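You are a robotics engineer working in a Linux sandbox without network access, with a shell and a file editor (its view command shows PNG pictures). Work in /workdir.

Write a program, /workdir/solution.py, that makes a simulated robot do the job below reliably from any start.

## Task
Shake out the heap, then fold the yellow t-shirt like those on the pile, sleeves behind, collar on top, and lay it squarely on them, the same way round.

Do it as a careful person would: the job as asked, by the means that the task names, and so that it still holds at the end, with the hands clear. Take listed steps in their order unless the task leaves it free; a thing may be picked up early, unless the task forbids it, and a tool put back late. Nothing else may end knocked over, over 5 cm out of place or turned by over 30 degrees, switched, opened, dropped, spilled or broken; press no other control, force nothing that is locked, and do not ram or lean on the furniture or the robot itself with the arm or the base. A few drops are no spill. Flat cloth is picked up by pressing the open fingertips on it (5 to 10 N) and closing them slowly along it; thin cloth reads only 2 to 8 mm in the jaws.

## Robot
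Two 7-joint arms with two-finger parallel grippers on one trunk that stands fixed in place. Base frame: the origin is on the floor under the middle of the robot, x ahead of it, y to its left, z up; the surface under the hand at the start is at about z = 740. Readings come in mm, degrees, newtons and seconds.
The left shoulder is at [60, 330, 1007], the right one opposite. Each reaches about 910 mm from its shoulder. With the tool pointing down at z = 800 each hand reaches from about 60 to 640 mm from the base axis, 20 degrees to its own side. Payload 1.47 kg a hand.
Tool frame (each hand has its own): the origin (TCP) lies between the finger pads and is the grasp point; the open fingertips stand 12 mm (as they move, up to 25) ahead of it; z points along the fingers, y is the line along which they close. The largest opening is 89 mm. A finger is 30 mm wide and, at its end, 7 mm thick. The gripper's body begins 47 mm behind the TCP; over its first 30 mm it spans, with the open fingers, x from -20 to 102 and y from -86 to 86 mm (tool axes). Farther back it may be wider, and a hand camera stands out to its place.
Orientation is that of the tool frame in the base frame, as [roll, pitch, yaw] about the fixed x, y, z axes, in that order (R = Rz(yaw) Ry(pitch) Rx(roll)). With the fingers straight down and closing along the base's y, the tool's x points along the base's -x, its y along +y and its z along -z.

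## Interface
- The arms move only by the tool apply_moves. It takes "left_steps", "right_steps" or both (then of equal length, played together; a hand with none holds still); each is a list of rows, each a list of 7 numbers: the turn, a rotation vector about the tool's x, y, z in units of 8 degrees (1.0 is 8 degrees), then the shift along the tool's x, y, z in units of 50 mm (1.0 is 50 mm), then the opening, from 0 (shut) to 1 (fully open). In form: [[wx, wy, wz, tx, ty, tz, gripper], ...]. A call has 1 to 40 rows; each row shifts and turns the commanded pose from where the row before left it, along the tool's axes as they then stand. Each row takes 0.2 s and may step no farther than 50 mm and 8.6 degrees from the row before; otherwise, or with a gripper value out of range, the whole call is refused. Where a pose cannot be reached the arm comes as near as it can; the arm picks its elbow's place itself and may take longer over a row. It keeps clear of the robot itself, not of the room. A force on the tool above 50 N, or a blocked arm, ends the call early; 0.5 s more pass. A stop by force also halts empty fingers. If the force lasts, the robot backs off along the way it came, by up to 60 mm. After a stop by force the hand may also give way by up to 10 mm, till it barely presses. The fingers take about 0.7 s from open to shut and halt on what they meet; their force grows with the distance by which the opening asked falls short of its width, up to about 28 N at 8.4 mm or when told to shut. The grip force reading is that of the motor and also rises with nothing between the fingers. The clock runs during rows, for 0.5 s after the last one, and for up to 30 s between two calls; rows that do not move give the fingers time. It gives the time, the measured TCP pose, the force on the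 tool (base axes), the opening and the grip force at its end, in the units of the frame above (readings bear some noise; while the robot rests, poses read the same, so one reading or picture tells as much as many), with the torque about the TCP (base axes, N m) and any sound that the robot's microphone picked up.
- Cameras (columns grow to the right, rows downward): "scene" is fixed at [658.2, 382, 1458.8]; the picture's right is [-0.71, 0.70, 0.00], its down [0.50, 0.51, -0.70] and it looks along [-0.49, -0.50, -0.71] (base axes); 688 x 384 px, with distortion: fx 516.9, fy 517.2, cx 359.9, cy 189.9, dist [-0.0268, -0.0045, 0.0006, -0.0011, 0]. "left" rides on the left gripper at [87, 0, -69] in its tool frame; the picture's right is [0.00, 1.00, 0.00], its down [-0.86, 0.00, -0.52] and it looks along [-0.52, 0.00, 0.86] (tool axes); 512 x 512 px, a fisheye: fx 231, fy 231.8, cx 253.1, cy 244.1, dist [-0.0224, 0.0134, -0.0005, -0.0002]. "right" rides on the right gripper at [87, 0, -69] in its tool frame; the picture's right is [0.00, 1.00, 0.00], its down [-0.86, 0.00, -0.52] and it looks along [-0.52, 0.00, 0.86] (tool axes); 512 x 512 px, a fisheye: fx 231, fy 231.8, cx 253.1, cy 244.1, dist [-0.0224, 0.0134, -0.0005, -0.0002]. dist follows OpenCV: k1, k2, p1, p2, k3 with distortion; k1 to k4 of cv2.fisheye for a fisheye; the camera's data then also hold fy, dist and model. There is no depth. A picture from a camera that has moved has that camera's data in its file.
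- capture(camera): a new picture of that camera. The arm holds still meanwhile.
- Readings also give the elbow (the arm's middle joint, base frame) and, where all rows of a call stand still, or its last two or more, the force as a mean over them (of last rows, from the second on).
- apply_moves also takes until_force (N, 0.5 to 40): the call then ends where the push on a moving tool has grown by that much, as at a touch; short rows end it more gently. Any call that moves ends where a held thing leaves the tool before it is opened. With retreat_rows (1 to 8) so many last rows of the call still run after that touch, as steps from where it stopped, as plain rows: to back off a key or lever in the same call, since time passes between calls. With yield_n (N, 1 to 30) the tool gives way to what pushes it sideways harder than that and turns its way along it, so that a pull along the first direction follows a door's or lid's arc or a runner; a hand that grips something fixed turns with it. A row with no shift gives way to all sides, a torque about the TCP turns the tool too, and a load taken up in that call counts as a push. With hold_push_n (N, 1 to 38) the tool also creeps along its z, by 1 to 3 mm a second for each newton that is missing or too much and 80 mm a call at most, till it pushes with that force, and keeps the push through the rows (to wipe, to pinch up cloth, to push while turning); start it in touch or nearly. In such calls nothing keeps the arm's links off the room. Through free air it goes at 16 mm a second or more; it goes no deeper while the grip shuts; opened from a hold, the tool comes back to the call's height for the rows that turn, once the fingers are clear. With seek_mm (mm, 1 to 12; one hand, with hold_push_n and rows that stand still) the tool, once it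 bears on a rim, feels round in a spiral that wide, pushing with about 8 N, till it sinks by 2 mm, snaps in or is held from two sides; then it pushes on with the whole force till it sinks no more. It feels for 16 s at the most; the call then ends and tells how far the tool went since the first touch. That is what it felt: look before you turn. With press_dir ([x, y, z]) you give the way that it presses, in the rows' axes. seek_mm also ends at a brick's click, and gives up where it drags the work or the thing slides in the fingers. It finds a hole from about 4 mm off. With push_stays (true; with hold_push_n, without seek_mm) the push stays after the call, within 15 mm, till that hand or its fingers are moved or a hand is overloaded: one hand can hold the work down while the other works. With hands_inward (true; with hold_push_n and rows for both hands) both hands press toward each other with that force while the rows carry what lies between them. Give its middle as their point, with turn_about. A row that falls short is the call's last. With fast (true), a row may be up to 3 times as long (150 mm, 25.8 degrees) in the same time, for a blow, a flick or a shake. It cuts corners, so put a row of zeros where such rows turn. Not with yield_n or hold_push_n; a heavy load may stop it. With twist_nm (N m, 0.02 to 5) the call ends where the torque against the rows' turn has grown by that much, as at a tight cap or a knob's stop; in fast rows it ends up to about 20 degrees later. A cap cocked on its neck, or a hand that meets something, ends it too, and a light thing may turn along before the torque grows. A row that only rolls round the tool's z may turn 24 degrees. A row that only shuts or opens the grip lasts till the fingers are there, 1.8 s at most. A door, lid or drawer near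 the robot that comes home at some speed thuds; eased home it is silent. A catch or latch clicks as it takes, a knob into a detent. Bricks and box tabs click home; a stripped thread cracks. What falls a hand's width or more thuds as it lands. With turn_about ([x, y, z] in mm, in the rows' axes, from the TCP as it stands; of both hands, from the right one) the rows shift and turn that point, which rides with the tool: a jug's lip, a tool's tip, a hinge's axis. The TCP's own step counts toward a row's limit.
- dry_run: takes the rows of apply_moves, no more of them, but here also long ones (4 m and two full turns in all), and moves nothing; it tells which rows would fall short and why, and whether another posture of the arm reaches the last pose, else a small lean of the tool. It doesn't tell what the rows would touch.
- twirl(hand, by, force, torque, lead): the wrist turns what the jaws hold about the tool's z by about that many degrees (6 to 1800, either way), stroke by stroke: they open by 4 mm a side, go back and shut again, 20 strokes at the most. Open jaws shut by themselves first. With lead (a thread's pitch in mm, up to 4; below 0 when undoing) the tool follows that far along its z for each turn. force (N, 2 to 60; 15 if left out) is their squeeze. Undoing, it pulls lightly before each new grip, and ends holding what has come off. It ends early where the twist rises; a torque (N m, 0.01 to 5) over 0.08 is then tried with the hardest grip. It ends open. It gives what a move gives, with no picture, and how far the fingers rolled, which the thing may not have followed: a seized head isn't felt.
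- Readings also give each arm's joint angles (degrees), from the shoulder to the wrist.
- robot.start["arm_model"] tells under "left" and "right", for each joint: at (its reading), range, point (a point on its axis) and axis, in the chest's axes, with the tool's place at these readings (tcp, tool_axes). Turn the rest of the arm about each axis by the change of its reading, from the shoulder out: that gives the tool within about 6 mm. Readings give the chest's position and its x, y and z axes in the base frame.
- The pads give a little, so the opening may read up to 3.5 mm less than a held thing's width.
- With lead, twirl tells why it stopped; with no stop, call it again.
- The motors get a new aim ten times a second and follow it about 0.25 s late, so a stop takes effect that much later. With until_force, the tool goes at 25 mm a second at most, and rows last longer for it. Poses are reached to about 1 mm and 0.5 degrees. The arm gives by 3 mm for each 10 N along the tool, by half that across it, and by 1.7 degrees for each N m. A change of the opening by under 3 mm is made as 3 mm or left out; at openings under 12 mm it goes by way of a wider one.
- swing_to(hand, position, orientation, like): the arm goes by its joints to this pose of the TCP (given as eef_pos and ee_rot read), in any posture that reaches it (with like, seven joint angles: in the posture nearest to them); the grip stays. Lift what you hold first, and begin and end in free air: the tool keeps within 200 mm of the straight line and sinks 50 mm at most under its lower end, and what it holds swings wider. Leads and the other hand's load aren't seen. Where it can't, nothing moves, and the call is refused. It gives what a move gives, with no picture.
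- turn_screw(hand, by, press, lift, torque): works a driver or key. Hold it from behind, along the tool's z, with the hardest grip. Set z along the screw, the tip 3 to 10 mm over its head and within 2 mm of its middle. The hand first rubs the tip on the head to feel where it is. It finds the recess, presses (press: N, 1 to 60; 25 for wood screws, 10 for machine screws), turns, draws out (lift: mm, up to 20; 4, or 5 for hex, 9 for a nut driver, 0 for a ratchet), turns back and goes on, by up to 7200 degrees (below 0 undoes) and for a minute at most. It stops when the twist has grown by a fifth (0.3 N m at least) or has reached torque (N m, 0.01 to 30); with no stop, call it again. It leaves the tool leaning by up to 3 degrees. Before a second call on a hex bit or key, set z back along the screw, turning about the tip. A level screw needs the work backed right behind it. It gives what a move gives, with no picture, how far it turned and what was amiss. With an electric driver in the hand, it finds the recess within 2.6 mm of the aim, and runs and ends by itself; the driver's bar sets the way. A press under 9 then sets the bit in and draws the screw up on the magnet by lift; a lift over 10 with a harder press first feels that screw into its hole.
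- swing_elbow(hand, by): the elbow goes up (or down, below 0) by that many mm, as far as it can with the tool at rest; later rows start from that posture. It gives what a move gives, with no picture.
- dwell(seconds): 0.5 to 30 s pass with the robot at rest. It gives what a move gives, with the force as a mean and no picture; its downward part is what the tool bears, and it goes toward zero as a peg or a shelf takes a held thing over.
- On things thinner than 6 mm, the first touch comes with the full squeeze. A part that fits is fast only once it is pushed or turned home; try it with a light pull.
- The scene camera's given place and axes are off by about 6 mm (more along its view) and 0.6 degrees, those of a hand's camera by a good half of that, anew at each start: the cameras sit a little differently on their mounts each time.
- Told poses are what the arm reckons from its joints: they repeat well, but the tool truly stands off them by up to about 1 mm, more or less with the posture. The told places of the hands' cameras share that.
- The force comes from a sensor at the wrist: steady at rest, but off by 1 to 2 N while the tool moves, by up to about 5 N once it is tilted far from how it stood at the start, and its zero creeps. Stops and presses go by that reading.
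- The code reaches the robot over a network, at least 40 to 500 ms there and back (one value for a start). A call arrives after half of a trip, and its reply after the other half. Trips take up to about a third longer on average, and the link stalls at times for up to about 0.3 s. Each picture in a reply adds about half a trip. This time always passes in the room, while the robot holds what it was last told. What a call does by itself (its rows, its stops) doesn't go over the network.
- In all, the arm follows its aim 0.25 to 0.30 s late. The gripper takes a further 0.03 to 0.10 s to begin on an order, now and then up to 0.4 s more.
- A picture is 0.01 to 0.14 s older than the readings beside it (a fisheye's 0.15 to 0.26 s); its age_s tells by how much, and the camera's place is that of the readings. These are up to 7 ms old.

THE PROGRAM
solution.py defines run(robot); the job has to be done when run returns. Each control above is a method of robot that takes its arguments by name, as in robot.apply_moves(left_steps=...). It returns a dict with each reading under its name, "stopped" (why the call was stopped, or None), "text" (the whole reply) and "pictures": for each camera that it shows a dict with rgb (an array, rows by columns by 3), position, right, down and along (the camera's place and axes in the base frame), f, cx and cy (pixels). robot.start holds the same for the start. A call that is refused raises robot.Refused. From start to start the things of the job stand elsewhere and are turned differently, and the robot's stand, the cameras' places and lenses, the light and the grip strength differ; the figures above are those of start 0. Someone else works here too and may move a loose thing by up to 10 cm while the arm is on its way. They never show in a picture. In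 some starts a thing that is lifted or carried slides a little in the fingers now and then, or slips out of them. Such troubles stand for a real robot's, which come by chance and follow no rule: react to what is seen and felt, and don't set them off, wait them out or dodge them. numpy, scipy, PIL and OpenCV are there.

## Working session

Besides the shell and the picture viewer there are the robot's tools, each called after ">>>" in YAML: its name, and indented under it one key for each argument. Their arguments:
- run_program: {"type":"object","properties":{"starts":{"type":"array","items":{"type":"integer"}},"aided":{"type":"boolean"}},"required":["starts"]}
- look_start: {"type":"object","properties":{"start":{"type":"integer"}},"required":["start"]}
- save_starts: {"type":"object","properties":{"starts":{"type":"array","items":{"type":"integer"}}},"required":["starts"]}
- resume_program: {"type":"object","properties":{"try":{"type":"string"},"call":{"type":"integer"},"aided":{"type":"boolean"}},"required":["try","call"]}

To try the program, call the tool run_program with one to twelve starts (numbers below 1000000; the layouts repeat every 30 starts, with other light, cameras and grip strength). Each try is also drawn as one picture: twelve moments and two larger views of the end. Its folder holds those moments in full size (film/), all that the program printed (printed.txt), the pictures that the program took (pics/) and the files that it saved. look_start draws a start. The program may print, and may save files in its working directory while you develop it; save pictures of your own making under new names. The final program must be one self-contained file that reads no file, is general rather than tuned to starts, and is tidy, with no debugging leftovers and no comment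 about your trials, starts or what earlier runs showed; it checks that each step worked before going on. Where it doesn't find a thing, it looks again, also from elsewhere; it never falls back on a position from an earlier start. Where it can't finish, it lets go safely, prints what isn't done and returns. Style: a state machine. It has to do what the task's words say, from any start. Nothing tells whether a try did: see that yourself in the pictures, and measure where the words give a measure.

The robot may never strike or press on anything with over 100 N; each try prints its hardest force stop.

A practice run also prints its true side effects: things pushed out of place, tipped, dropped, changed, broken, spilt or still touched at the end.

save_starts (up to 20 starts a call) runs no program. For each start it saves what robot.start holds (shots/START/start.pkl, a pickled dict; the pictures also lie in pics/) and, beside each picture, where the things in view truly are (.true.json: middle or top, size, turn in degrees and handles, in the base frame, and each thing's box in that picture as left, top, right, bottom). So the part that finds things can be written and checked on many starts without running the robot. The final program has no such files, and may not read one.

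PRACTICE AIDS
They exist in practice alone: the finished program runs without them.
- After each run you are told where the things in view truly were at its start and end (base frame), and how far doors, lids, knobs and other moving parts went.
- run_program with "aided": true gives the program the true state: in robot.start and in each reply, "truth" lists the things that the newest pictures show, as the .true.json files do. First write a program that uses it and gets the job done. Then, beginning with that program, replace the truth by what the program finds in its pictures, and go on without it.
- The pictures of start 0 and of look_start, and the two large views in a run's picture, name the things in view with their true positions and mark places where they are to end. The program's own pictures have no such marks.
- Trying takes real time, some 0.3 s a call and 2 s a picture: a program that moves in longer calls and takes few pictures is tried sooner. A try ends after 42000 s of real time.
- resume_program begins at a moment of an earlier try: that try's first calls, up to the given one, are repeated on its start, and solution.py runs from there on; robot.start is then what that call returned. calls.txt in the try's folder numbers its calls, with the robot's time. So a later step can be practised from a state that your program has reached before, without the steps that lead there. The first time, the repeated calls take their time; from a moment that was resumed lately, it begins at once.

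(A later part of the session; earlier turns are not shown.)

```bash
cd /workdir && ls -la . src tools tmp | head -120 && wc -l src/*.py && cat solution.py
```

```text
.:
total 44
drwxr-xr-x  9 agent agent 4096 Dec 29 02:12 .
drwxr-xr-x 22 root  root  4096 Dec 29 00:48 ..
drwxr-xr-x  2 agent agent 4096 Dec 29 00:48 pics
drwxr-xr-x 14 agent agent 4096 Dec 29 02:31 runs
drwxr-xr-x 32 agent agent 4096 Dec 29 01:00 shots
-rw-r--r--  1 agent agent 1405 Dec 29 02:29 solution.py
drwxr-xr-x  3 agent agent 4096 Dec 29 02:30 src
drwxr-xr-x  3 agent agent 4096 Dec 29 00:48 start0
drwxr-xr-x  2 agent agent 4096 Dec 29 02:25 tmp
drwxr-xr-x  3 agent agent 4096 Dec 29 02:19 tools

src:
total 64
drwxr-xr-x 3 agent agent  4096 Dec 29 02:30 .
drwxr-xr-x 9 agent agent  4096 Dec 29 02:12 ..
drwxr-xr-x 2 agent agent  4096 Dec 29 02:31 __pycache__
-rw-r--r-- 1 agent agent  5614 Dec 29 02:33 dev.py
-rw-r--r-- 1 agent agent 15901 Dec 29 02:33 job.py
-rw-r--r-- 1 agent agent 12507 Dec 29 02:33 motion.py
-rw-r--r-- 1 agent agent 11214 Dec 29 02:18 vision.py

tmp:
total 13492
drwxr-xr-x 2 agent agent    4096 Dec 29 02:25 .
drwxr-xr-x 9 agent agent    4096 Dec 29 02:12 ..
-rw-r--r-- 1 agent agent 1461368 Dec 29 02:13 a.png
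-rw-r--r-- 1 agent agent  687727 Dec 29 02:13 b.png
-rw-r--r-- 1 agent agent     274 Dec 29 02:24 m1.py
-rw-r--r-- 1 agent agent     994 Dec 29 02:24 m2.py
-rw-r--r-- 1 agent agent    1047 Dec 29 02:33 m3.py
-rw-r--r-- 1 agent agent 1024482 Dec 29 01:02 o.png
-rw-r--r-- 1 agent agent     801 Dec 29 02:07 piles.json
-rw-r--r-- 1 agent agent    1069 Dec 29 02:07 reach.py
-rw-r--r-- 1 agent agent 2990884 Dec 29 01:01 right_0.png
-rw-r--r-- 1 agent agent 3016359 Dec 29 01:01 right_1.png
-rw-r--r-- 1 agent agent 4580501 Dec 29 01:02 s.png
-rw-r--r-- 1 agent agent     598 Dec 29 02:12 t1.py
-rw-r--r-- 1 agent agent    1067 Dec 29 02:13 t2.py
-rw-r--r-- 1 agent agent     719 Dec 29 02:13 t3.py

tools:
total 44
drwxr-xr-x 3 agent agent 4096 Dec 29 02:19 .
drwxr-xr-x 9 agent agent 4096 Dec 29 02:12 ..
drwxr-xr-x 2 agent agent 4096 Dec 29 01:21 __pycache__
-rw-r--r-- 1 agent agent 5782 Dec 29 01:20 bot.py
-rw-r--r-- 1 agent agent 1530 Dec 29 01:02 geo.py
-rw-r--r-- 1 agent agent 1474 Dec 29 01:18 kin.py
-rw-r--r-- 1 agent agent  426 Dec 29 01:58 log.py
-rw-r--r-- 1 agent agent 3549 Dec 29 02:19 mock.py
-rw-r--r-- 1 agent agent 1112 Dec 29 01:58 sheet.py
-rw-r--r-- 1 agent agent 1553 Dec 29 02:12 show.py
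   94 src/dev.py
  311 src/job.py
  242 src/motion.py
  254 src/vision.py
  901 total
import sys; sys.path.insert(0,'/workdir/src')
from dev import *
def run(robot):
    spy=Spy(robot,200); J=DevJob(spy); H=J.hands
    def say(t): print('    ',t,r(H.joints('right')),H.reading['right_elbow'],flush=True)
    def elbow(by):
        H.reading=spy.swing_elbow(hand='right',by=by); say('elbow %d'%by); print('      ',[l for l in H.reading['text'].split('\n') if not l.startswith(('left','right_','right j','chest','clock'))])
    def twist(t):
        q=H.arms['right'].twisted(H.joints('right'),t); p,R=H.frames['right']
        H.reading=spy.swing_to(hand='right',position=p.tolist(),like=q.tolist(),orientation=Rotation.from_matrix(R).as_euler('xyz',True).tolist()); say('twist %s'%r(q))
    def mv(*legs):
        path=H.plan(legs); q=H.joints('right')
        for x in path['right'][1:]: q=H.arms['right'].follow(q,*x[1:])
        H.move(*legs); say('move pred %s'%r(q))
    J.start(); say('rest')
    H.move(leg(aim((480,400),1150,grip=.36),aim(grip=.36)))
    mv(leg(right=aim((330,0),1000,-90)),leg(right=aim((326,280),900,0)))
    elbow(100); twist(-20)
    mv(leg(right=aim((326,280),850,lean=(0,30))),leg(right=aim((326,220),930)),leg(right=aim((326,-60),930)),leg(right=aim((326,-100),860)))
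    elbow(-20); elbow(100); twist(60); elbow(100)
    mv(leg(right=aim((420,-200),1100,-180,0))); H.settle('right'); say('settle')
    spy.capture(camera='right'); spy.capture(camera='left')
```

```bash
cd /workdir && cat src/vision.py
```

```text
import cv2
import numpy as np
from scipy import ndimage

TABLE = 740.0
PILE_TOP = TABLE + 42

# Outline of the flat shirt: u runs across it, v from the collar down to the hem.
NECK, SHOULDER, SLEEVE, CUFF, ARMPIT, HEM = np.array(
    [(51, 0), (133, 45), (255, 112), (204, 193), (168, 183), (168, 420)], float)
HALF_OUTLINE = np.array([(0, 20), (28, 15), NECK, SHOULDER, SLEEVE, CUFF, ARMPIT, HEM])
OUTLINE = np.vstack([HALF_OUTLINE, HALF_OUTLINE[:0:-1] * (-1, 1)])
STAR = np.array([0.0, 165.0])


def unit(v):
    v = np.asarray(v, float)
    return v / max(np.linalg.norm(v), 1e-9)


def heading(v):
    return np.degrees(np.arctan2(v[1], v[0]))


def toward(degrees):
    return np.array([np.cos(np.radians(degrees)), np.sin(np.radians(degrees))])


def left_of(v):
    return np.array([-v[1], v[0]])


def along(polygon, spacing):
    """Evenly spaced points round a closed polygon."""
    ring = np.vstack([polygon, polygon[:1]])
    run = np.r_[0, np.cumsum(np.linalg.norm(np.diff(ring, axis=0), axis=1))]
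    at = np.arange(0, run[-1], spacing)
    return np.stack([np.interp(at, run, ring[:, k]) for k in (0, 1)], 1)


class Field:
    """Signed distance in mm to the edge of a region, negative inside it."""

    def __init__(self, mask, origin, cell):
        inside = ndimage.distance_transform_edt(mask)
        outside = ndimage.distance_transform_edt(~mask)
        self.values = np.where(mask, 0.5 - inside, outside - 0.5) * cell
        self.origin, self.cell = np.asarray(origin, float), cell

    def __call__(self, points):
        index = (np.asarray(points, float) - self.origin) / self.cell
        flat = ndimage.map_coordinates(self.values, index.reshape(-1, 2).T, order=1, mode='nearest')
        return flat.reshape(index.shape[:-1])


def outline_field():
    origin = np.array([-420, -200])
    mask = np.zeros((840, 840), np.uint8)
    cv2.fillPoly(mask, [np.round(OUTLINE - origin)[:, ::-1].astype(np.int32)], 1)
    return Field(mask > 0, origin, 1.0)


class View:
    """A hand camera's picture, redrawn as a map of a level plane and balanced on the table's colour."""
    ORIGIN = np.array([110.0, -560.0])
    CELL = 2.0
    SHAPE = (350, 530)

    def __init__(self, picture, height=TABLE + 2):
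        self.xy = np.moveaxis(np.indices(self.SHAPE), 0, -1) * self.CELL + self.ORIGIN
        rays = np.dstack([self.xy, np.full(self.SHAPE, height)]) - picture['position']
        x, y, z = (rays @ np.asarray(picture[k]) for k in ('right', 'down', 'along'))
        radius = np.hypot(x, y) + 1e-9
        angle = np.arctan2(radius, z)
        bent = angle * np.polyval(np.r_[picture['dist'][3::-1], 1], angle ** 2)
        column = (picture['cx'] + picture['f'] * bent * x / radius).astype(np.float32)
        row = (picture['cy'] + picture['fy'] * bent * y / radius).astype(np.float32)
        rgb = cv2.GaussianBlur(np.asarray(picture['rgb'], np.float32), (0, 0), 0.6)
        rgb = cv2.remap(rgb, column, row, cv2.INTER_LINEAR)
        self.seen = (angle < 1.05) & (self.xy[..., 0] > 130)
        table = rgb[self.seen & (self.xy[..., 0] > 200) & (self.xy[..., 1] > -490) & (self.xy[..., 1] < 350)]
        low, high = np.percentile(table[:, 2], [65, 92])
        self.rgb = rgb / np.median(table[(table[:, 2] >= low) & (table[:, 2] <= high)], axis=0)

    def region(self, mask, least):
        """The largest patch of the mask, if it covers so many square mm."""
        mask = ndimage.binary_opening(mask & self.seen, iterations=2)
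        mask = ndimage.binary_closing(mask, iterations=2)
        labels, count = ndimage.label(mask)
        if not count:
            return None
        mask = ndimage.binary_fill_holes(labels == 1 + np.argmax(np.bincount(labels.ravel())[1:]))
        return Region(self, mask) if mask.sum() * self.CELL ** 2 >= least else None

    def shirt(self):
        r, g, b = np.moveaxis(self.rgb, -1, 0)
        yellow = (np.minimum(r, g) - b) / (np.maximum(r, g) + 0.03)
        return self.region((yellow > 0.29) & (g < r) & (b < 0.52 * r), 8000)

    def green(self):
        r, g, b = np.moveaxis(self.rgb, -1, 0)
        return self.region((g > 1.2 * r) & (g > 1.15 * b) & (g > 0.12), 20000)


class Region:
    """A patch of a view."""

    def __init__(self, view, mask):
        self.view, self.mask = view, mask
        self.points = view.xy[mask]
        self.area = len(self.points) * view.CELL ** 2
        self.centre = self.points.mean(0)
        self.distance = Field(mask, view.ORIGIN, view.CELL)
        ring = max(cv2.findContours(mask.astype(np.uint8), cv2.RETR_EXTERNAL, cv2.CHAIN_APPROX_NONE)[0], key=len)
        self.edge = along(ring[:, 0, ::-1] * view.CELL + view.ORIGIN, 4)

    def near(self, point, radius):
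        return self.points[np.linalg.norm(self.points - point, axis=1) < radius]

    def sharpest_corner(self, allowed):
        """The allowed point of the edge that has the least cloth round it."""
        points = [point for point in self.edge if allowed(point)]
        cloth = [sum(len(self.near(point, radius)) / radius ** 2 for radius in (16, 32)) for point in points]
        return points[int(np.argmin(cloth))] if points else None

    def inward(self, tip):
        return unit(self.near(tip, 40).mean(0) - tip)

    def corner(self, point, outward, radius=35):
        """The tip near a point that stands out farthest."""
        near = self.near(point, radius)
        if len(near) < 10:
            return None
        lead = near @ outward
        return near[lead > lead.max() - 2].mean(0)


class Layout:
    """The flat shirt's outline, fitted to a patch of which a part may be folded away."""
    FIELD = outline_field()
    SAMPLES = along(OUTLINE, 5)

    def __init__(self, region, origin, angle):
        self.region = region
        self.place(np.r_[origin, angle])
        for scale in (14, 9, 6, 4):
            for _ in range(4):
                self.refine(scale)
        gaps = self.FIELD(self.local(region.edge))
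        self.score = self.merit(gaps, 5).sum() * 4
        self.gaps = region.distance(self.world(self.SAMPLES))

    @staticmethod
    def merit(gaps, scale):
        return np.exp(-0.5 * (gaps / scale) ** 2) - np.clip((gaps - 2 * scale) / 15, 0, 2)

    @classmethod
    def fit(cls, region):
        cell, found = 6.0, []
        edge = np.zeros((130, 130), np.float32)
        corner = region.centre - 65 * cell
        np.add.at(edge, tuple(np.clip(np.round((region.edge - corner) / cell).astype(int), 0, 129).T), 1)
        grid = (np.moveaxis(np.indices((131, 131)), 0, -1) - 65) * cell
        middle = np.array([0, HEM[1] / 2])
        for angle in range(0, 360, 5):
            axes = np.array([toward(angle), left_of(toward(angle))])
            kernel = cls.merit(cls.FIELD(grid @ axes.T + middle), 8).astype(np.float32)
            score = cv2.filter2D(edge, -1, kernel, borderType=cv2.BORDER_CONSTANT)[35:95, 35:95]
            best = np.array(np.unravel_index(score.argmax(), score.shape)) + 35
            found.append((score.max(), corner + best * cell - middle @ axes, angle))
        found.sort(key=lambda f: -f[0])
        return max((cls(region, origin, angle) for _, origin, angle in found[:8]), key=lambda f: f.score)

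    def place(self, pose):
        self.pose, self.origin = pose, pose[:2]
        self.across = toward(pose[2])
        self.down = left_of(self.across)

    def world(self, uv):
        return self.origin + np.asarray(uv, float) @ np.array([self.across, self.down])

    def local(self, xy):
        return (np.asarray(xy, float) - self.origin) @ np.array([self.across, self.down]).T

    def refine(self, scale):
        uv = self.local(self.region.edge)
        gap = self.FIELD(uv)
        slope = np.stack([self.FIELD(uv + d) - self.FIELD(uv - d) for d in 2 * np.eye(2)], 1) / 4
        normal = slope @ np.array([self.across, self.down])
        arm = self.region.edge - self.origin
        rate = np.c_[normal, np.radians(arm[:, 0] * normal[:, 1] - arm[:, 1] * normal[:, 0])]
        weighted = rate.T / (1 + (gap / scale) ** 2) ** 2
        self.place(self.pose + np.linalg.solve(weighted @ rate + 0.5 * np.eye(3), weighted @ gap))

    def match(self, side, start, end, tolerance=9):
        """The share of the outline between two of its corners, on one side, that the patch follows."""
        points = (start + np.linspace(0.04, 0.96, 24)[:, None] * (end - start)) * (side, 1)
        return np.mean(np.abs(self.region.distance(self.world(points))) < tolerance)

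    def shows_star(self):
        view = self.region.view
        rgb = view.rgb[self.region.mask & (self.region.distance.values < -12)]
        return np.sum(rgb[:, 2] > 0.9 * rgb[:, 0]) * view.CELL ** 2 > 200

    def side_fold(self, side):
        """How far from the shirt's middle the patch ends on one side, at the shoulder and at the hem."""
        uv = self.local(self.region.edge) * (side, 1)
        uv = uv[(uv[:, 0] > 0) & (uv[:, 1] > 70) & (uv[:, 1] < HEM[1] - 40)]
        if len(uv) < 20:
            return None
        line = np.polyfit(uv[:, 1], uv[:, 0], 1)
        return np.polyval(line, [SHOULDER[1], HEM[1]]), np.abs(np.polyval(line, uv[:, 1]) - uv[:, 0]).max()

    def tips(self, side):
        """The tips of one side's sleeve and hem corner, as the patch shows them."""
        outward = side * self.across
        return (self.region.corner(self.world(SLEEVE * (side, 1)), outward - 0.25 * self.down),
                self.region.corner(self.world(HEM * (side, 1)), outward + self.down))


class Stack:
    """The rectangle round a folded garment; 'ahead' points to its collar."""

    def __init__(self, region, ahead=None):
        centre, size, angle = cv2.minAreaRect(region.points.astype(np.float32))
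        axis = toward(angle if size[0] > size[1] else angle + 90)
        if ahead is not None:
            axis = max((toward(angle + 90 * k) for k in range(4)), key=lambda a: a @ ahead)
        self.region, self.centre, self.ahead = region, np.array(centre), axis
        self.square_up()
        if ahead is None and self.notch(-1) > self.notch(1):
            self.ahead = -self.ahead

    def local(self, xy):
        return (xy - self.centre) @ np.array([self.ahead, left_of(self.ahead)]).T

    def world(self, ahead, left):
        return self.centre + ahead * self.ahead + left * left_of(self.ahead)

    def square_up(self):
        """Takes the turn from the two long sides and the size from the patch's extent."""
        edge = self.local(self.region.edge)
        sides = [edge[(np.abs(edge[:, 0]) < 70) & (edge[:, 1] * s > 0)] for s in (1, -1)]
        if min(map(len, sides)) > 10:
            slope = np.mean([np.polyfit(side[:, 0], side[:, 1], 1)[0] for side in sides])
            self.ahead = unit(self.ahead + slope * left_of(self.ahead))
        low, high = np.percentile(self.local(self.region.edge), [3, 97], axis=0)
        self.centre = self.world(*(low + high) / 2)
        self.length, self.width = high - low + View.CELL

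    def notch(self, end):
        """How much deeper the middle of one end lies than its flanks."""
        depth = [self.region.distance(self.world(end * (self.length / 2 + 5), left)) for left in (-55, 0, 55)]
        return depth[1] - (depth[0] + depth[2]) / 2
```

```bash
cd /workdir && cat src/motion.py
```

```text
import numpy as np
from scipy.spatial.transform import Rotation
from vision import *

HANDS = ('left', 'right')
SHOULDERS = {'left': np.array([60.0, 330, 1007]), 'right': np.array([60.0, -330, 1007])}
RESTS = {'left': (370, 130, 1125), 'right': (420, -200, 1100)}
POSTURES = {'left': (33, -19, 0, 106, 0, 93, 33), 'right': (1, -18, 15, 109, 5, 89, 15)}
YAWS = {'left': 180, 'right': -180}
WALL = -515.0
FINGERTIP = 24.6
PINCH_OPENING = 0.36
ROW_TIME = 0.2


class Mishap(Exception):
    """A step did not work, so the shirt has to be looked at afresh."""


def aim(xy=None, z=None, yaw=None, lean=None, grip=None):
    """A hand's pose: fingertip place, yaw, lean of the fingers (a level vector, degrees) and opening.

    What is left out stays as it is."""
    parts = [(xy, 2), (z, 1), (yaw, 1), (lean, 2), (grip, 1)]
    return np.concatenate([np.full(size, np.nan if part is None else part, float) for part, size in parts])


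def leg(left=None, right=None, speed=500, rows=1):
    """A straight stretch of a path, in at least so many rows and at so many mm a second at most."""
    return {'left': left, 'right': right, 'speed': speed, 'rows': rows}


def tool_frame(hand, pose):
    """TCP and tool axes for a pose. The fingers lean as far as it takes to keep the arm
    from being stretched out or folded up, and its elbow from swinging out behind."""
    reach = pose[:3] - SHOULDERS[hand]
    outward = unit(reach[:2])
    leans = pose[4:6] + np.array(sorted(np.arange(-70, 80, 0.5), key=abs))[:, None] * outward
    tilts = Rotation.from_rotvec(np.c_[leans[:, 1], -leans[:, 0], np.zeros(len(leans))], degrees=True)
    fingers = tilts.apply([0, 0, -1])
    knuckle = reach - (247 + FINGERTIP) * fingers
    crosswise = knuckle - np.sum(knuckle * fingers, axis=1, keepdims=True) * fingers
    wrist = knuckle - 76 * crosswise / np.maximum(np.linalg.norm(crosswise, axis=1, keepdims=True), 1)
    span = np.linalg.norm(wrist, axis=1)
    forearm = np.linalg.norm(wrist - np.r_[-85 * outward, 285], axis=1)
    excess = np.abs(span - np.clip(span, 172, 625)) + np.maximum(351 - forearm, 0)
    axes = (tilts[int(np.argmin(excess))] * Rotation.from_euler('z', pose[3], degrees=True)).as_matrix() * (-1, 1, -1)
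    return pose[:3] - FINGERTIP * axes[:, 2], axes


class Arm:
    """Kinematics of one arm, and its bulk as a set of balls."""
    HAND_BALLS = np.array([(0, 0, 5, 20), (0, 25, -35, 24), (0, -25, -35, 24), (0, 22, -85, 38), (0, -22, -85, 38),
                           (0, 18, -130, 40), (0, -18, -130, 40), (0, 0, -185, 45), (0, 0, -247, 48),
                           (87, 0, -72, 26), (50, 0, -95, 20)], float)

    def __init__(self, model, chest):
        self.zero, self.limits = np.array(model['at']), np.array(model['range'])
        self.points, self.tcp = np.array(model['point']) + chest, np.array(model['tcp']) + chest
        self.axes = np.array([unit(axis) for axis in model['axis']])
        self.tool = Rotation.from_matrix(np.array(model['tool_axes']).T).as_matrix()

    def forward(self, angles):
        turns = Rotation.from_rotvec(self.axes * (angles - self.zero)[:, None], degrees=True).as_matrix()
        turn, shift, points, axes = np.eye(3), np.zeros(3), [], []
        for point, axis, joint in zip(self.points, self.axes, turns):
            points.append(turn @ point + shift)
            axes.append(turn @ axis)
            shift = shift + turn @ (point - joint @ point)
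            turn = turn @ joint
        return turn @ self.tcp + shift, turn @ self.tool, np.array(points), np.array(axes)

    def follow(self, angles, tcp, tool):
        """The joint angles after moving the tool straight to a pose by the least joint motion."""
        angles = np.array(angles, float)
        steps = 1 + int(np.linalg.norm(tcp - self.forward(angles)[0]) / 12)
        for remaining in [*range(steps, 0, -1), 1]:
            at, turned, points, axes = self.forward(angles)
            rates = np.vstack([np.cross(axes, at - points).T / 1000, axes.T])
            error = np.r_[(tcp - at) / 1000, Rotation.from_matrix(tool @ turned.T).as_rotvec()] / remaining
            angles += np.degrees(rates.T @ np.linalg.solve(rates @ rates.T + 1e-4 * np.eye(6), error))
        return angles

    def twisted(self, angles, twist):
        """The posture for the same tool pose in which the upper arm is twisted by so much."""
        tcp, tool = self.forward(angles)[:2]
        angles = np.array(angles, float)
        for _ in range(60):
            angles[2] += np.clip(twist - angles[2], -8, 8)
            angles = self.follow(angles, tcp, tool)
            if abs(twist - angles[2]) < 1:
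                break
        return angles

    def balls(self, angles):
        tcp, tool, points, axes = self.forward(angles)
        hand = np.c_[tcp + self.HAND_BALLS[:, :3] @ tool.T, self.HAND_BALLS[:, 3]]
        back = axes[4] * np.sign(axes[4] @ (points[3] - points[4]))
        forearm = np.c_[points[4] + np.arange(0, 350, 55)[:, None] * back, np.full(7, 50)]
        return np.vstack([hand, forearm, np.r_[points[3], 75]])


class Hands:
    """Moves both hands along paths, keeping track of their poses and of what they hold."""

    def __init__(self, robot):
        self.robot, self.reading = robot, robot.start
        chest = np.array(robot.start.get('chest position', (0, 0, 1007)))
        self.arms = {hand: Arm(robot.start['arm_model'][hand], chest) for hand in HANDS}
        self.poses = {hand: aim(0, 0, YAWS[hand], 0, 1) for hand in HANDS}
        self.frames, self.holding = {}, set()
        for hand in HANDS:
            self.resync(hand)

    def xy(self, hand):
        return self.poses[hand][:2].copy()

    def height(self, hand):
        return self.poses[hand][2]

    def yaw(self, hand):
        return self.poses[hand][3]

    def gap(self, hand):
        return self.reading[hand + '_finger_gap']

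    def joints(self, hand):
        return np.array(self.reading[hand + '_joint angles'], float)

    def measured(self, hand):
        axes = Rotation.from_euler('xyz', self.reading[hand + '_ee_rot'], degrees=True).as_matrix()
        return np.array(self.reading[hand + '_eef_pos'], float), axes

    def resync(self, hand):
        """Takes the hand's pose from the readings."""
        tcp, axes = self.frames[hand] = self.measured(hand)
        lean = unit(axes[:2, 2]) * np.degrees(np.arccos(np.clip(-axes[2, 2], -1, 1)))
        upright = Rotation.from_rotvec([-lean[1], lean[0], 0], degrees=True).as_matrix() @ axes
        yaw = self.yaw(hand) + (heading(-upright[:, 0]) - self.yaw(hand) + 180) % 360 - 180
        self.poses[hand][:6] = np.r_[tcp + FINGERTIP * axes[:, 2], yaw, lean]

    def swing(self, hand, pose, like):
        tcp, axes = tool_frame(hand, pose)
        self.reading = self.robot.swing_to(hand=hand, position=tcp.tolist(), like=like.tolist(),
                                           orientation=Rotation.from_matrix(axes).as_euler('xyz', True).tolist())
        self.poses[hand] = pose
        self.resync(hand)

    def settle(self, hand):
        """Swings an empty hand to its rest and to the rest's posture, from which the elbow drifts with use."""
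        pose = aim(RESTS[hand][:2], RESTS[hand][2], YAWS[hand], 0, self.poses[hand][6])
        like = self.arms[hand].follow(POSTURES[hand], *tool_frame(hand, pose))
        if np.abs(like - self.joints(hand)).max() > 10:
            self.swing(hand, pose, like)

    def plan(self, legs):
        """Splits legs into rows: for each moving hand, a list of poses with their tool frames."""
        movers = [hand for hand in HANDS if any(stretch[hand] is not None for stretch in legs)]
        path = {hand: [(self.poses[hand], *self.frames[hand])] for hand in movers}
        for stretch in legs:
            starts = {hand: path[hand][-1][0] for hand in movers}
            shifts = {hand: np.zeros(7) if stretch[hand] is None else np.nan_to_num(stretch[hand] - starts[hand])
                      for hand in movers}
            longest = max(np.linalg.norm(shift[:3]) for shift in shifts.values())
            rows = max(stretch['rows'], int(np.ceil(longest / (stretch['speed'] * ROW_TIME) - 0.01)))
            for rows in range(rows, rows + 30):
                added = {hand: [(pose, *tool_frame(hand, pose)) for pose in
                                starts[hand] + np.arange(1, rows + 1)[:, None] / rows * shifts[hand]]
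                         for hand in movers}
                steps = np.vstack([self.steps(path[hand][-1:] + added[hand]) for hand in movers])
                if self.size(steps) < 2.9 and all(abs(shift[3]) < 24 * rows for shift in shifts.values()):
                    break
            for hand in movers:
                path[hand] += added[hand]
        return path

    @staticmethod
    def steps(path):
        return np.array([np.r_[Rotation.from_matrix(axes.T @ turned).as_rotvec(degrees=True) / 8,
                               axes.T @ (to - at) / 50, np.clip(pose[6], 0, 1)]
                         for (_, at, axes), (pose, to, turned) in zip(path, path[1:])])

    @staticmethod
    def size(steps):
        """The longest row, as a multiple of what a plain row may be."""
        return max(np.linalg.norm(steps[:, :3], axis=1).max() / 1.07, np.linalg.norm(steps[:, 3:6], axis=1).max())

    def margin(self, path):
        """The least room along a path, between the arms, to the wall and to the joints' limits."""
        angles, least = {hand: self.joints(hand) for hand in HANDS}, []
        for row in range(1, len(next(iter(path.values())))):
            for hand in path:
                angles[hand] = self.arms[hand].follow(angles[hand], *path[hand][row][1:])
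            left, right = (self.arms[hand].balls(angles[hand]) for hand in HANDS)
            apart = np.linalg.norm(left[:, None, :3] - right[:, :3], axis=2) - left[:, None, 3] - right[:, 3]
            wall = min(np.min(right[:, 1] - right[:, 3]), right[-1, 1] - 100) - WALL
            joints = min(np.min((angles[hand] - self.arms[hand].limits.T) * [[1], [-1]]) for hand in path)
            least.append((apart.min(), wall, joints))
        return np.min(least, axis=0)

    def move(self, *legs, **options):
        """Runs a path. Raises a Mishap if it is unsafe or ends early, or if the cloth slips out."""
        path = self.plan(legs)
        if self.margin(path).min() < 0:
            raise Mishap('the arms have no room for a move')
        steps = {hand: self.steps(path[hand]) for hand in path}
        count = len(next(iter(steps.values())))
        for first in range(0, count, 40):
            rows = {hand + '_steps': steps[hand][first:first + 40] for hand in steps}
            fast = {'fast': True} if self.size(np.vstack(list(rows.values()))) > 0.999 else {}
            self.reading = self.robot.apply_moves(**{k: v.tolist() for k, v in rows.items()}, **fast, **options)
            strayed = False
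            for hand in path:
                pose, *self.frames[hand] = path[hand][min(first + 40, count)]
                self.poses[hand] = pose.copy()
                if options or np.linalg.norm(self.measured(hand)[0] - self.frames[hand][0]) > 12:
                    strayed = not options
                    self.resync(hand)
            self.holding -= {hand for hand in path if self.poses[hand][6] > 0.05}
            slipped = {hand for hand in self.holding if self.gap(hand) < 0.8}
            self.holding -= slipped
            if slipped:
                raise Mishap('the cloth slipped out of a hand')
            if strayed:
                raise Mishap('a move ended early')

    def pinch(self, hand, xy, yaw, floor=TABLE, shift=(0, 0), others=(), twist=None):
        """Presses the fingertips on the cloth, after the other legs given, and closes them along it."""
        legs = [*others, leg(**{hand: aim(xy, floor + 75, yaw, 0, PINCH_OPENING)})]
        if twist is not None:
            self.move(*legs)
            legs = []
            if abs(self.joints(hand)[2] - twist) > 8:
                self.swing(hand, self.poses[hand], self.arms[hand].twisted(self.joints(hand), twist))
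        self.move(*legs, leg(**{hand: aim(xy, floor + 6, yaw, 0)}, speed=200))
        self.move(leg(**{hand: aim()}, rows=3), leg(**{hand: aim(np.add(xy, shift), grip=0)}, rows=5), hold_push_n=7)
        if self.gap(hand) < 0.8:
            raise Mishap('a pinch took no cloth')
        self.holding.add(hand)

    def picture(self, hand):
        return self.robot.capture(camera=hand)['pictures'][hand]
```

```bash
cd /workdir && cat src/job.py src/dev.py
```

```text
import numpy as np
from vision import *
from motion import *

FOLDED_LENGTH, FOLDED_WIDTH = 222.0, 186.0
# Where the shirt is folded: the middle of its collar, with the hem to the robot's right.
FOLDING_PLACE = np.array([400.0, 338.0])
OPT = dict(gamma=8, slide=35, half_height=90, final='V2side', t1=10, t2=10, trail=35)


def yaw_for(closing, preferred):
    """The yaw nearest the preferred one at which the fingers close along a line."""
    return preferred + (heading(closing) - preferred) % 180 - 90


def mirrored(point, line):
    """A point's mirror image in the line through two points."""
    normal = left_of(unit(line[1] - line[0]))
    return point - 2 * ((point - line[0]) @ normal) * normal


class Job:
    """The state machine. Each state is a method that returns the next state."""

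    def __init__(self, robot):
        self.hands = Hands(robot)
        self.shirt = self.layout = self.pile = self.side = None

    def run(self):
        state = self.start
        while state:
            try:
                state = state()
            except Mishap as mishap:
                print(f'{state.__name__}: {mishap}')
                state = self.recover

    def start(self):
        for hand in ('right', 'left'):
            self.hands.settle(hand)
        self.pile = self.find_pile()
        return self.survey

    def recover(self):
        hands = self.hands
        for hand in HANDS:
            hands.resync(hand)
        if hands.holding:
            drop = max(hands.height(hand) for hand in hands.holding) - TABLE - 40
            middle = np.mean([hands.xy(hand) for hand in hands.holding], axis=0)
            hands.move(leg(**{hand: aim(z=hands.height(hand) + 60) for hand in HANDS}))
            idle = {hand: self.rest(hand) for hand in HANDS if hand not in hands.holding}
            if 'left' in idle:
                idle['left'][1] = 330
            if idle:
                hands.move(leg(**idle))
            shift = np.array([400, 100]) - middle
            hands.move(leg(**{hand: aim(hands.xy(hand) + shift, max(hands.height(hand) - drop - 60, TABLE + 30), lean=0)
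                              for hand in hands.holding}, speed=300))
        hands.move(leg(aim(grip=PINCH_OPENING), aim(grip=PINCH_OPENING), rows=2))
        return self.survey

    @staticmethod
    def rest(hand):
        return aim(RESTS[hand][:2], RESTS[hand][2], YAWS[hand], 0, PINCH_OPENING)

    def withdraw(self):
        """Legs that take the empty hands up and back to their rests."""
        hands = self.hands
        up = {hand: aim(z=max(hands.height(hand), TABLE + 130)) for hand in HANDS}
        rising = [leg(**up)] if min(map(hands.height, HANDS)) < TABLE + 129 else []
        return [*rising, leg(self.rest('left'), self.rest('right'), speed=600)]

    def look(self):
        self.hands.move(*self.withdraw())
        for hand in HANDS:
            self.hands.settle(hand)
        self.shirt = View(self.hands.picture('left')).shirt()
        return self.shirt

    def find_pile(self):
        green = View(self.hands.picture('right'), PILE_TOP - 12).green()
        return Stack(green)

    def survey(self):
        """Looks at the shirt and picks the step that suits how it lies."""
        layout = self.layout = Layout.fit(self.look())
        for side in (1, -1):
            sleeve, hem = layout.tips(side)
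            if (sleeve is None or hem is None or layout.score < 520 or layout.match(side, SLEEVE, CUFF, 14) < 0.6
                    or layout.match(side, ARMPIT, HEM, 16) < 0.6):
                continue
            if not (self.in_reach('left', sleeve) and self.in_reach('right', hem) and (sleeve - hem)[1] > -40):
                continue
            self.side = side
            return self.fold_side if self.half_folded(side) else self.lay_out
        return self.shake_out

    @staticmethod
    def in_reach(hand, point):
        return 240 < np.linalg.norm(point - SHOULDERS[hand][:2]) < 700 and point[0] > 200

    def half_folded(self, side):
        """Whether the shirt lies flat on its front with the other side folded in."""
        layout, fold = self.layout, self.layout.side_fold(-side)
        edges = [(side, NECK, SLEEVE), (side, SLEEVE, CUFF), (side, ARMPIT, HEM), (side, HEM, HEM * (-0.4, 1)),
                 (-side, NECK, (NECK + SHOULDER) / 2)]
        return (fold is not None and not layout.shows_star() and min(layout.match(*edge) for edge in edges) > 0.7
                and np.abs(fold[0] - FOLDED_WIDTH / 2).max() < 18 and fold[1] < 10)

    def shake(self, depth):
        """Legs that shake what the hands hold, twice."""
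        hands = self.hands
        strokes = [leg(**{hand: aim(z=hands.height(hand) - down) for hand in hands.holding}, speed=720)
                   for down in (depth, depth, 0, 0)]
        return strokes * 2

    def shake_out(self):
        """Hangs the shirt from one corner, takes the corner farthest from it, and spreads it between the two."""
        hands, layout = self.hands, self.layout
        sleeves = [layout.tips(side)[0] for side in (1, -1)
                   if layout.score > 520 and layout.match(side, SLEEVE, CUFF) > 0.6]
        sleeves = [tip for tip in sleeves if tip is not None and self.in_reach('left', tip)]
        shirt = self.shirt
        if sleeves:
            tip = sleeves[0]
        else:
            hands.move(leg(left=aim(np.clip(shirt.centre - (87, 0), (280, 20), (480, 250)))))
            shirt = View(hands.picture('left')).shirt()
            tip = shirt.sharpest_corner(lambda point: self.in_reach('left', point))
        inward = shirt.inward(tip)
        hands.pinch('left', tip + 16 * inward, yaw_for(inward, 180))
        hands.move(leg(left=aim(z=975), speed=300), leg(left=aim((450, 130), 1265, 180, 0), speed=400))
        hands.move(*self.shake(100), leg(left=aim((480, 60), 1195), speed=250),
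                   leg(left=aim((400, 330), 825), speed=200), leg(right=aim((380, -20), 1010)))

        shirt = View(hands.picture('right')).shirt()
        far = shirt.edge[np.argmax(np.linalg.norm(shirt.edge - hands.xy('left'), axis=1))]
        inward = unit(shirt.inward(far) + unit(hands.xy('left') - far))
        hands.pinch('right', far + 15 * inward, yaw_for(inward, -180))

        def pair(x, z, span, speed):
            return leg(aim((x, middle + span / 2), z, 180, 0), aim((x, middle - span / 2), z, -180, 0), speed)

        pile_edge = max(self.pile.world(end * 115, 110)[1] for end in (1, -1))
        middle = np.clip(pile_edge + 255, 100, 125)
        span = np.linalg.norm(hands.xy('left') - hands.xy('right')) + 15
        hands.move(leg(aim(z=875), aim(z=875), 300), pair(480, 1135, span, 350))
        hands.move(pair(480, 1135, 505, 25), until_force=2.5)
        span = hands.xy('left')[1] - hands.xy('right')[1] - 10
        hands.move(pair(480, 1135, span, 100))
        hands.move(*self.shake(85), pair(620, 1075, span, 250), pair(600, 1015, span, 200),
                   pair(335, 805, span, 225), pair(255, 762, span, 150))
        hands.move(leg(aim(grip=PINCH_OPENING), aim(grip=PINCH_OPENING), rows=2))
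        return self.survey

    def take_side(self):
        """Pinches the sleeve tip with the left hand and the hem corner with the right one."""
        hands, tips = self.hands, dict(zip(HANDS, self.layout.tips(self.side)))
        turn = 90 - heading(tips['left'] - tips['right'])
        for hand, preferred in (('right', -200), ('left', 230)):
            inward = self.shirt.inward(tips[hand])
            hands.pinch(hand, tips[hand] + 17 * inward, yaw_for(inward, preferred - turn), shift=10 * inward)

    def lay_out(self):
        """Hangs the shirt from one side, draws it onto the table and folds that side in."""
        hands = self.hands
        self.take_side()
        held = {hand: self.layout.local(hands.xy(hand)) * (self.side, 1) for hand in HANDS}
        flat = {hand: FOLDING_PLACE - held[hand] for hand in HANDS}
        turn = heading(flat['left'] - flat['right']) - heading(hands.xy('left') - hands.xy('right'))
        yaws = {hand: hands.yaw(hand) + turn for hand in HANDS}
        drawn = toward(180 + OPT['gamma'])
        slack = {hand: 3 * unit(sum(flat.values()) / 2 - flat[hand]) for hand in HANDS}

        def hanging(lift, back, speed):
            """The left hand so high, and so far back from where it would hold the shirt flat."""
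            lower = {hand: (flat['left'] - flat[hand]) @ drawn for hand in HANDS}
            share = min(1, lift / 250)
            return leg(**{hand: aim(flat[hand] + slack[hand] - (back - lower[hand] * share) * drawn,
                                    TABLE + lift - lower[hand] * share, yaws[hand], 0) for hand in HANDS}, speed=speed)

        depth = (flat['left'] - FOLDING_PLACE + SLEEVE * (-1, 1)) @ drawn
        hands.move(leg(aim(z=TABLE + 150), aim(z=TABLE + 150), 300), hanging(depth + 40, 290, 350))
        hands.move(*self.shake(80))
        self.snapshot()
        slide = OPT['slide']
        hands.move(hanging(depth + 30, depth + slide + 20, 250), hanging(depth, depth + slide, 100),
                   hanging(250, 215, 200))
        line = FOLDING_PLACE - np.array([(FOLDED_WIDTH / 2, 0), (FOLDED_WIDTH / 2, HEM[1])])
        pulled = {'left': aim(flat['left'] + (45, -3), TABLE + 125), 'right': aim(flat['right'] + (14, 3), TABLE + 58)}
        self.fold_over(flat, line, TABLE + 16, [leg(**pulled, speed=180)], start=75)
        return self.survey

    def snapshot(self):
        pass

    def fold_over(self, flat, line, landing, before=(), start=25, ceiling=150, leans=None):
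        """Carries the held points over a fold line and lets them go on its other side."""
        hands = self.hands
        goals = {hand: mirrored(flat[hand], line) for hand in HANDS}
        onward = unit(goals['left'] - flat['left'])
        leans = leans or {hand: (np.zeros(2), -25 * onward) for hand in HANDS}
        arc = []
        for angle in np.linspace(start, 180, int(np.ceil((180 - start) / 27)) + 1):
            poses = {}
            for hand in HANDS:
                radius = np.linalg.norm(goals[hand] - flat[hand]) / 2
                share = (1 - np.cos(np.radians(angle))) / 2
                rise = min(0.8 * radius, ceiling) * np.sin(np.radians(angle))
                poses[hand] = aim(flat[hand] + (2 * radius - 12) * share * onward,
                                  TABLE + (landing - TABLE) * share + rise,
                                  lean=leans[hand][0] + share * np.subtract(*leans[hand][::-1]))
            arc.append(leg(**poses, speed=200))
        hands.move(*before, *arc)
        self.snapshot()
        hands.move(leg(aim(grip=0.2), aim(grip=0.2), rows=2),
                   leg(**{hand: aim(hands.xy(hand) + 30 * onward, landing + 8) for hand in HANDS}, speed=100))

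    def fold_side(self):
        """Folds the second side in, so that the strip gets the pile's width."""
        layout, side = self.layout, self.side
        first = layout.side_fold(-side)[0]
        second = FOLDED_WIDTH / 2 + 0.6 * (FOLDED_WIDTH / 2 - first)
        line = layout.world(np.c_[side * second, [SHOULDER[1], HEM[1]]])
        self.take_side()
        self.fold_over({hand: self.hands.xy(hand) for hand in HANDS}, line, TABLE + 20)
        return self.fold_in_half

    def fold_in_half(self):
        """Brings the collar over onto the hem."""
        hands = self.hands
        strip = Stack(self.look(), -self.layout.down)
        ahead = strip.ahead
        grips = {}
        for hand, left in (('right', 72), ('left', -72)):
            points = np.array([strip.world(a, left) for a in range(260, 120, -1)])
            grips[hand] = points[np.argmax(self.shirt.distance(points) < 0)] - 22 * ahead
        away = 30 * ahead
        hands.pinch('right', grips['right'], yaw_for(ahead, 0), shift=-10 * ahead,
                    twist=OPT['t1'],
                    others=[leg(left=aim((480, 400), 1150), right=aim((350, 0), 980, -90))])
        hands.pinch('left', grips['left'], yaw_for(ahead, 180), shift=-10 * ahead,
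                    others=[leg(right=aim(z=TABLE + 14, lean=away), rows=3)])
        top = strip.local(self.shirt.edge)[:, 0].max()
        line = np.array([strip.world(top - FOLDED_LENGTH, left) for left in (90, -90)])
        self.fold_over({hand: hands.xy(hand) for hand in HANDS}, line, TABLE + 28, ceiling=OPT['half_height'],
                       leans={'right': (away, 5 * ahead), 'left': (np.zeros(2), 5 * ahead + 14 * left_of(ahead))})
        self.collar = -ahead
        return self.stack

    def take_bundle(self, bundle, end):
        hands, ahead, left = self.hands, bundle.ahead, left_of(bundle.ahead)
        if OPT['final'] == 'V2side':
            at, off, yaws = bundle.length / 2 - 48, bundle.width / 2 - 18, (yaw_for(left, -270), yaw_for(left, 90))
        else:
            at, off, yaws = bundle.length / 2 - 42, bundle.width / 2 - 20, (yaw_for(ahead, -180), yaw_for(ahead, 180))
        grips = {'right': bundle.world(end * at, -end * off), 'left': bundle.world(end * at, end * off)}
        hands.pinch('left', grips['left'], yaws[1], TABLE + 8)
        hands.pinch('right', grips['right'], yaws[0], TABLE + 8, twist=OPT['t2'],
                    others=[leg(left=aim(z=TABLE + 20, lean=(-14, -12)), right=aim((370, -150), 950), rows=3)])

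    def stack(self):
        """Carries the folded shirt to the pile by its collar end and draws it on."""
        hands = self.hands
        bundle = Stack(self.look(), self.collar)
        pile = self.pile = self.find_pile()
        self.take_bundle(bundle, 1)
        held = {hand: bundle.local(hands.xy(hand)) for hand in HANDS}
        self.carry(bundle, held, 1)
        return self.inspect

    def carry(self, bundle, held, end, tail=None):
        hands, pile = self.hands, self.pile
        goals = {hand: pile.world(*held[hand]) for hand in HANDS}
        turn = (heading(goals['left'] - goals['right']) - heading(hands.xy('left') - hands.xy('right')) + 180) % 360 - 180
        yaws = {hand: hands.yaw(hand) + turn for hand in HANDS}
        hang = abs(held['left'][0]) + bundle.length / 2 - 8
        lean = np.clip((-385 - goals['right'][1]) * 0.3, -4, 24)
        leans = {'right': -lean * left_of(pile.ahead), 'left': -(lean + 12) * left_of(pile.ahead)}
        onward = end * pile.ahead

        trail = -OPT['trail'] * onward * (end > 0)

        def over(back, lift, speed):
            return leg(**{hand: aim(goals[hand] - back * onward, PILE_TOP + lift, yaws[hand],
                                    leans[hand] + trail * min(1, back / hang)) for hand in HANDS}, speed=speed)

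        middle, arm = (hands.xy('left') + hands.xy('right')) / 2, (hands.xy('left') - hands.xy('right')) / 2
        inward = unit(bundle.centre - middle)
        path = [leg(**{hand: aim(hands.xy(hand) + 0.4 * hang * inward, TABLE + 0.7 * hang) for hand in HANDS}, speed=200)]
        start, goal = middle + 0.6 * hang * inward, sum(goals.values()) / 2 - (hang + 25) * onward
        lifted = {hand: hands.poses[hand].copy() for hand in HANDS}
        for share in np.linspace(0, 1, 7):
            centre = start + share * (goal - start)
            offset = np.linalg.norm(arm) * toward(heading(arm) + share * turn)
            path.append(leg(**{hand: aim(centre + sign * offset, PILE_TOP + hang + 25, lifted[hand][3] + share * turn,
                                         lifted[hand][4:6] + share * (leans[hand] + trail - lifted[hand][4:6]))
                               for hand, sign in zip(HANDS, (1, -1))}, speed=250))
        hands.move(*path)
        self.snapshot()
        hands.move(over(hang + 15, hang, 120), over(0.35 * hang, 0.5 * hang, 150), over(6, 40, 120), over(0, 18, 80))
        hands.move(leg(aim(grip=0.25), aim(grip=0.25), rows=3))

    def inspect(self):
        self.hands.move(*self.withdraw())
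        return None


def run(robot):
    Job(robot).run()
import os, sys, time, traceback, functools
sys.path.insert(0,'/workdir/src')
import numpy as np
import job, motion, vision
from job import *
def r(a,n=0): return np.round(np.asarray(a,float),n).astype(int if n==0 else float).tolist()
class Stop(Exception): pass
class Spy:
    def __init__(s,robot,limit): s.r=robot; s.start=robot.start; s.Refused=robot.Refused; s.n=0; s.limit=limit; s.note=''
    def __getattr__(s,name):
        def f(**kw):
            l=getattr(s.r,name)(**kw); s.n+=1; s.last=l
            if name=='capture':
                print(s.n,'cap',kw['camera'],flush=True)
                for t in l.get('truth') or []:
                    if isinstance(t,dict) and t.get('name','').startswith('yellow') and 'own_corners' in t:
                        print('     T',r(t['own_corners']+[t['neck']]),t['lies_open'],t['top_z'])
            else:
                n=len(kw.get('left_steps') or kw.get('right_steps') or [])
                print(s.n,name[:2]+str(n),'t=%.1f'%l['clock'],'|'.join('%s%s F%s g%.1f'%(h[0],r(l[h+'_eef_pos']),r(l[h+'_wrist_force']),l[h+'_finger_gap']) for h in HANDS).replace(', ',','),s.note,(l['stopped'] or '')[:110],'REACH' if 'out of reach' in l['text'] else '',flush=True); s.note=''
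            if l.get('clock',0)>s.limit: raise Stop()
            return l
        return f
class DevJob(Job):
    def __init__(s,robot):
        super().__init__(robot); s.spy=robot
        m=s.hands.margin
        def margin(path):
            v=m(path); robot.note='m'+str(r(v)).replace(', ',',')
            if (v-(12,12,5)).min()<0:
                H=s.hands; q={h:H.joints(h) for h in HANDS}; best=(1e9,); jb=(1e9,); wb=(1e9,)
                for i in range(1,len(next(iter(path.values())))):
                    for h in path:
                        q[h]=H.arms[h].follow(q[h],*path[h][i][1:]); jb=min(jb,(np.min((q[h]-H.arms[h].limits.T)*[[1],[-1]]),i,h,r(q[h])))
                    L,R=(H.arms[h].balls(q[h]) for h in HANDS); d=np.linalg.norm(L[:,None,:3]-R[:,:3],axis=2)-L[:,None,3]-R[:,3]
                    a,b=np.unravel_index(d.argmin(),d.shape); best=min(best,(d.min(),i,int(a),int(b),r(L[a]),r(R[b])))
                    wb=min(wb,(min(np.min(R[:,1]-R[:,3]),R[-1,1]-100),i,int(np.argmin(R[:,1]-R[:,3])),r(R[-1,:3]),r(q['right'])))
                print('   MARGIN',r(v),best[1:] if v[0]<12 else '',wb[1:] if v[1]<12 else '',jb[1:] if v[2]<5 else '')
            return v+OPT.get('lax',(15,0,0))
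        s.hands.margin=margin
    def snapshot(s): s.spy.capture(camera='scene')
    def run(s,state='start'):
        state=getattr(s,state); fails=0
        while state:
            print('==',state.__name__,flush=True)
            try: state=state()
            except Mishap as e:
                print('MISHAP',e); state=s.recover; fails+=1
                if fails>4: return
    def survey(s):
        nxt=super().survey(); L=s.layout
        print('   fit',round(L.score),'area',round(s.shirt.area/100),r(L.pose),'star',L.shows_star(),[[r(10*L.match(sd,a,b)) for a,b in((NECK,SLEEVE),(SLEEVE,CUFF),(ARMPIT,HEM),(HEM,HEM*(0,1)))] for sd in(1,-1)],'folds',[(r(f[0]),r(f[1])) if f else None for f in (L.side_fold(1),L.side_fold(-1))],'side',s.side)
        return nxt
    def inspect(s):
        s.hands.move(*s.withdraw())
        s.hands.settle('right')
        y=View(s.hands.picture('right'),PILE_TOP+10).shirt(); B=Stack(y,s.pile.ahead)
        print('   RESULT off',r(s.pile.local(B.centre)),'turn',r(heading(B.ahead)-heading(s.pile.ahead)),'size',r([B.length,B.width]),'pile',r([s.pile.length,s.pile.width]))
        s.snapshot()
def go(robot,cls=DevJob,limit=220,state='start',**opt):
    OPT.update(opt); print(OPT)
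    try: cls(Spy(robot,limit)).run(state)
    except Stop: print('time limit')
    except Exception: traceback.print_exc(file=sys.stdout)
class V3(DevJob):
    def fold_in_half(self):
        hands = self.hands
        strip = Stack(self.look(), -self.layout.down)
        ahead = strip.ahead
        grips = {}
        for hand, left in (('right', 72), ('left', -72)):
            points = np.array([strip.world(a, left) for a in range(-260, -120)])
            grips[hand] = points[np.argmax(self.shirt.distance(points) < 0)] + 20 * ahead
        away = np.array([-14.,-12])
        hands.pinch('left', grips['left'], yaw_for(ahead, 180), shift=10 * ahead)
        hands.pinch('right', grips['right'], yaw_for(ahead, 0), shift=10 * ahead, twist=OPT['t1'],
                    others=[leg(left=aim(z=TABLE + 14, lean=away), right=aim((370,-160),950,-60), rows=3)])
        top = strip.local(self.shirt.edge)[:, 0].max()
        line = np.array([strip.world(top - FOLDED_LENGTH, left) for left in (90, -90)])
        self.fold_over({hand: hands.xy(hand) for hand in HANDS}, line, TABLE + 28, ceiling=OPT['half_height'],
                       leans={'right': (np.zeros(2), 22*ahead), 'left': (away, -15 * ahead)})
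        self.collar = ahead
        return self.stack
    def stack(self):
        hands = self.hands
        bundle = Stack(self.look(), self.collar)
        self.pile = self.find_pile()
        ahead,left=bundle.ahead,left_of(bundle.ahead)
        at,off=bundle.length/2-20,bundle.width/2-20
        hands.pinch('right', bundle.world(-at,off), yaw_for(ahead,-180), TABLE + 8, twist=OPT['t2'], others=[leg(left=aim((470, 380)))])
        hands.pinch('left', bundle.world(-at,-off), yaw_for(ahead,180), TABLE + 8, others=[leg(right=aim(z=TABLE + 20, lean=25*ahead-14*left), rows=3)])
        held = {hand: bundle.local(hands.xy(hand))*(1,-1) for hand in HANDS}
        self.carry(bundle, held, -1)
        return self.inspect
```

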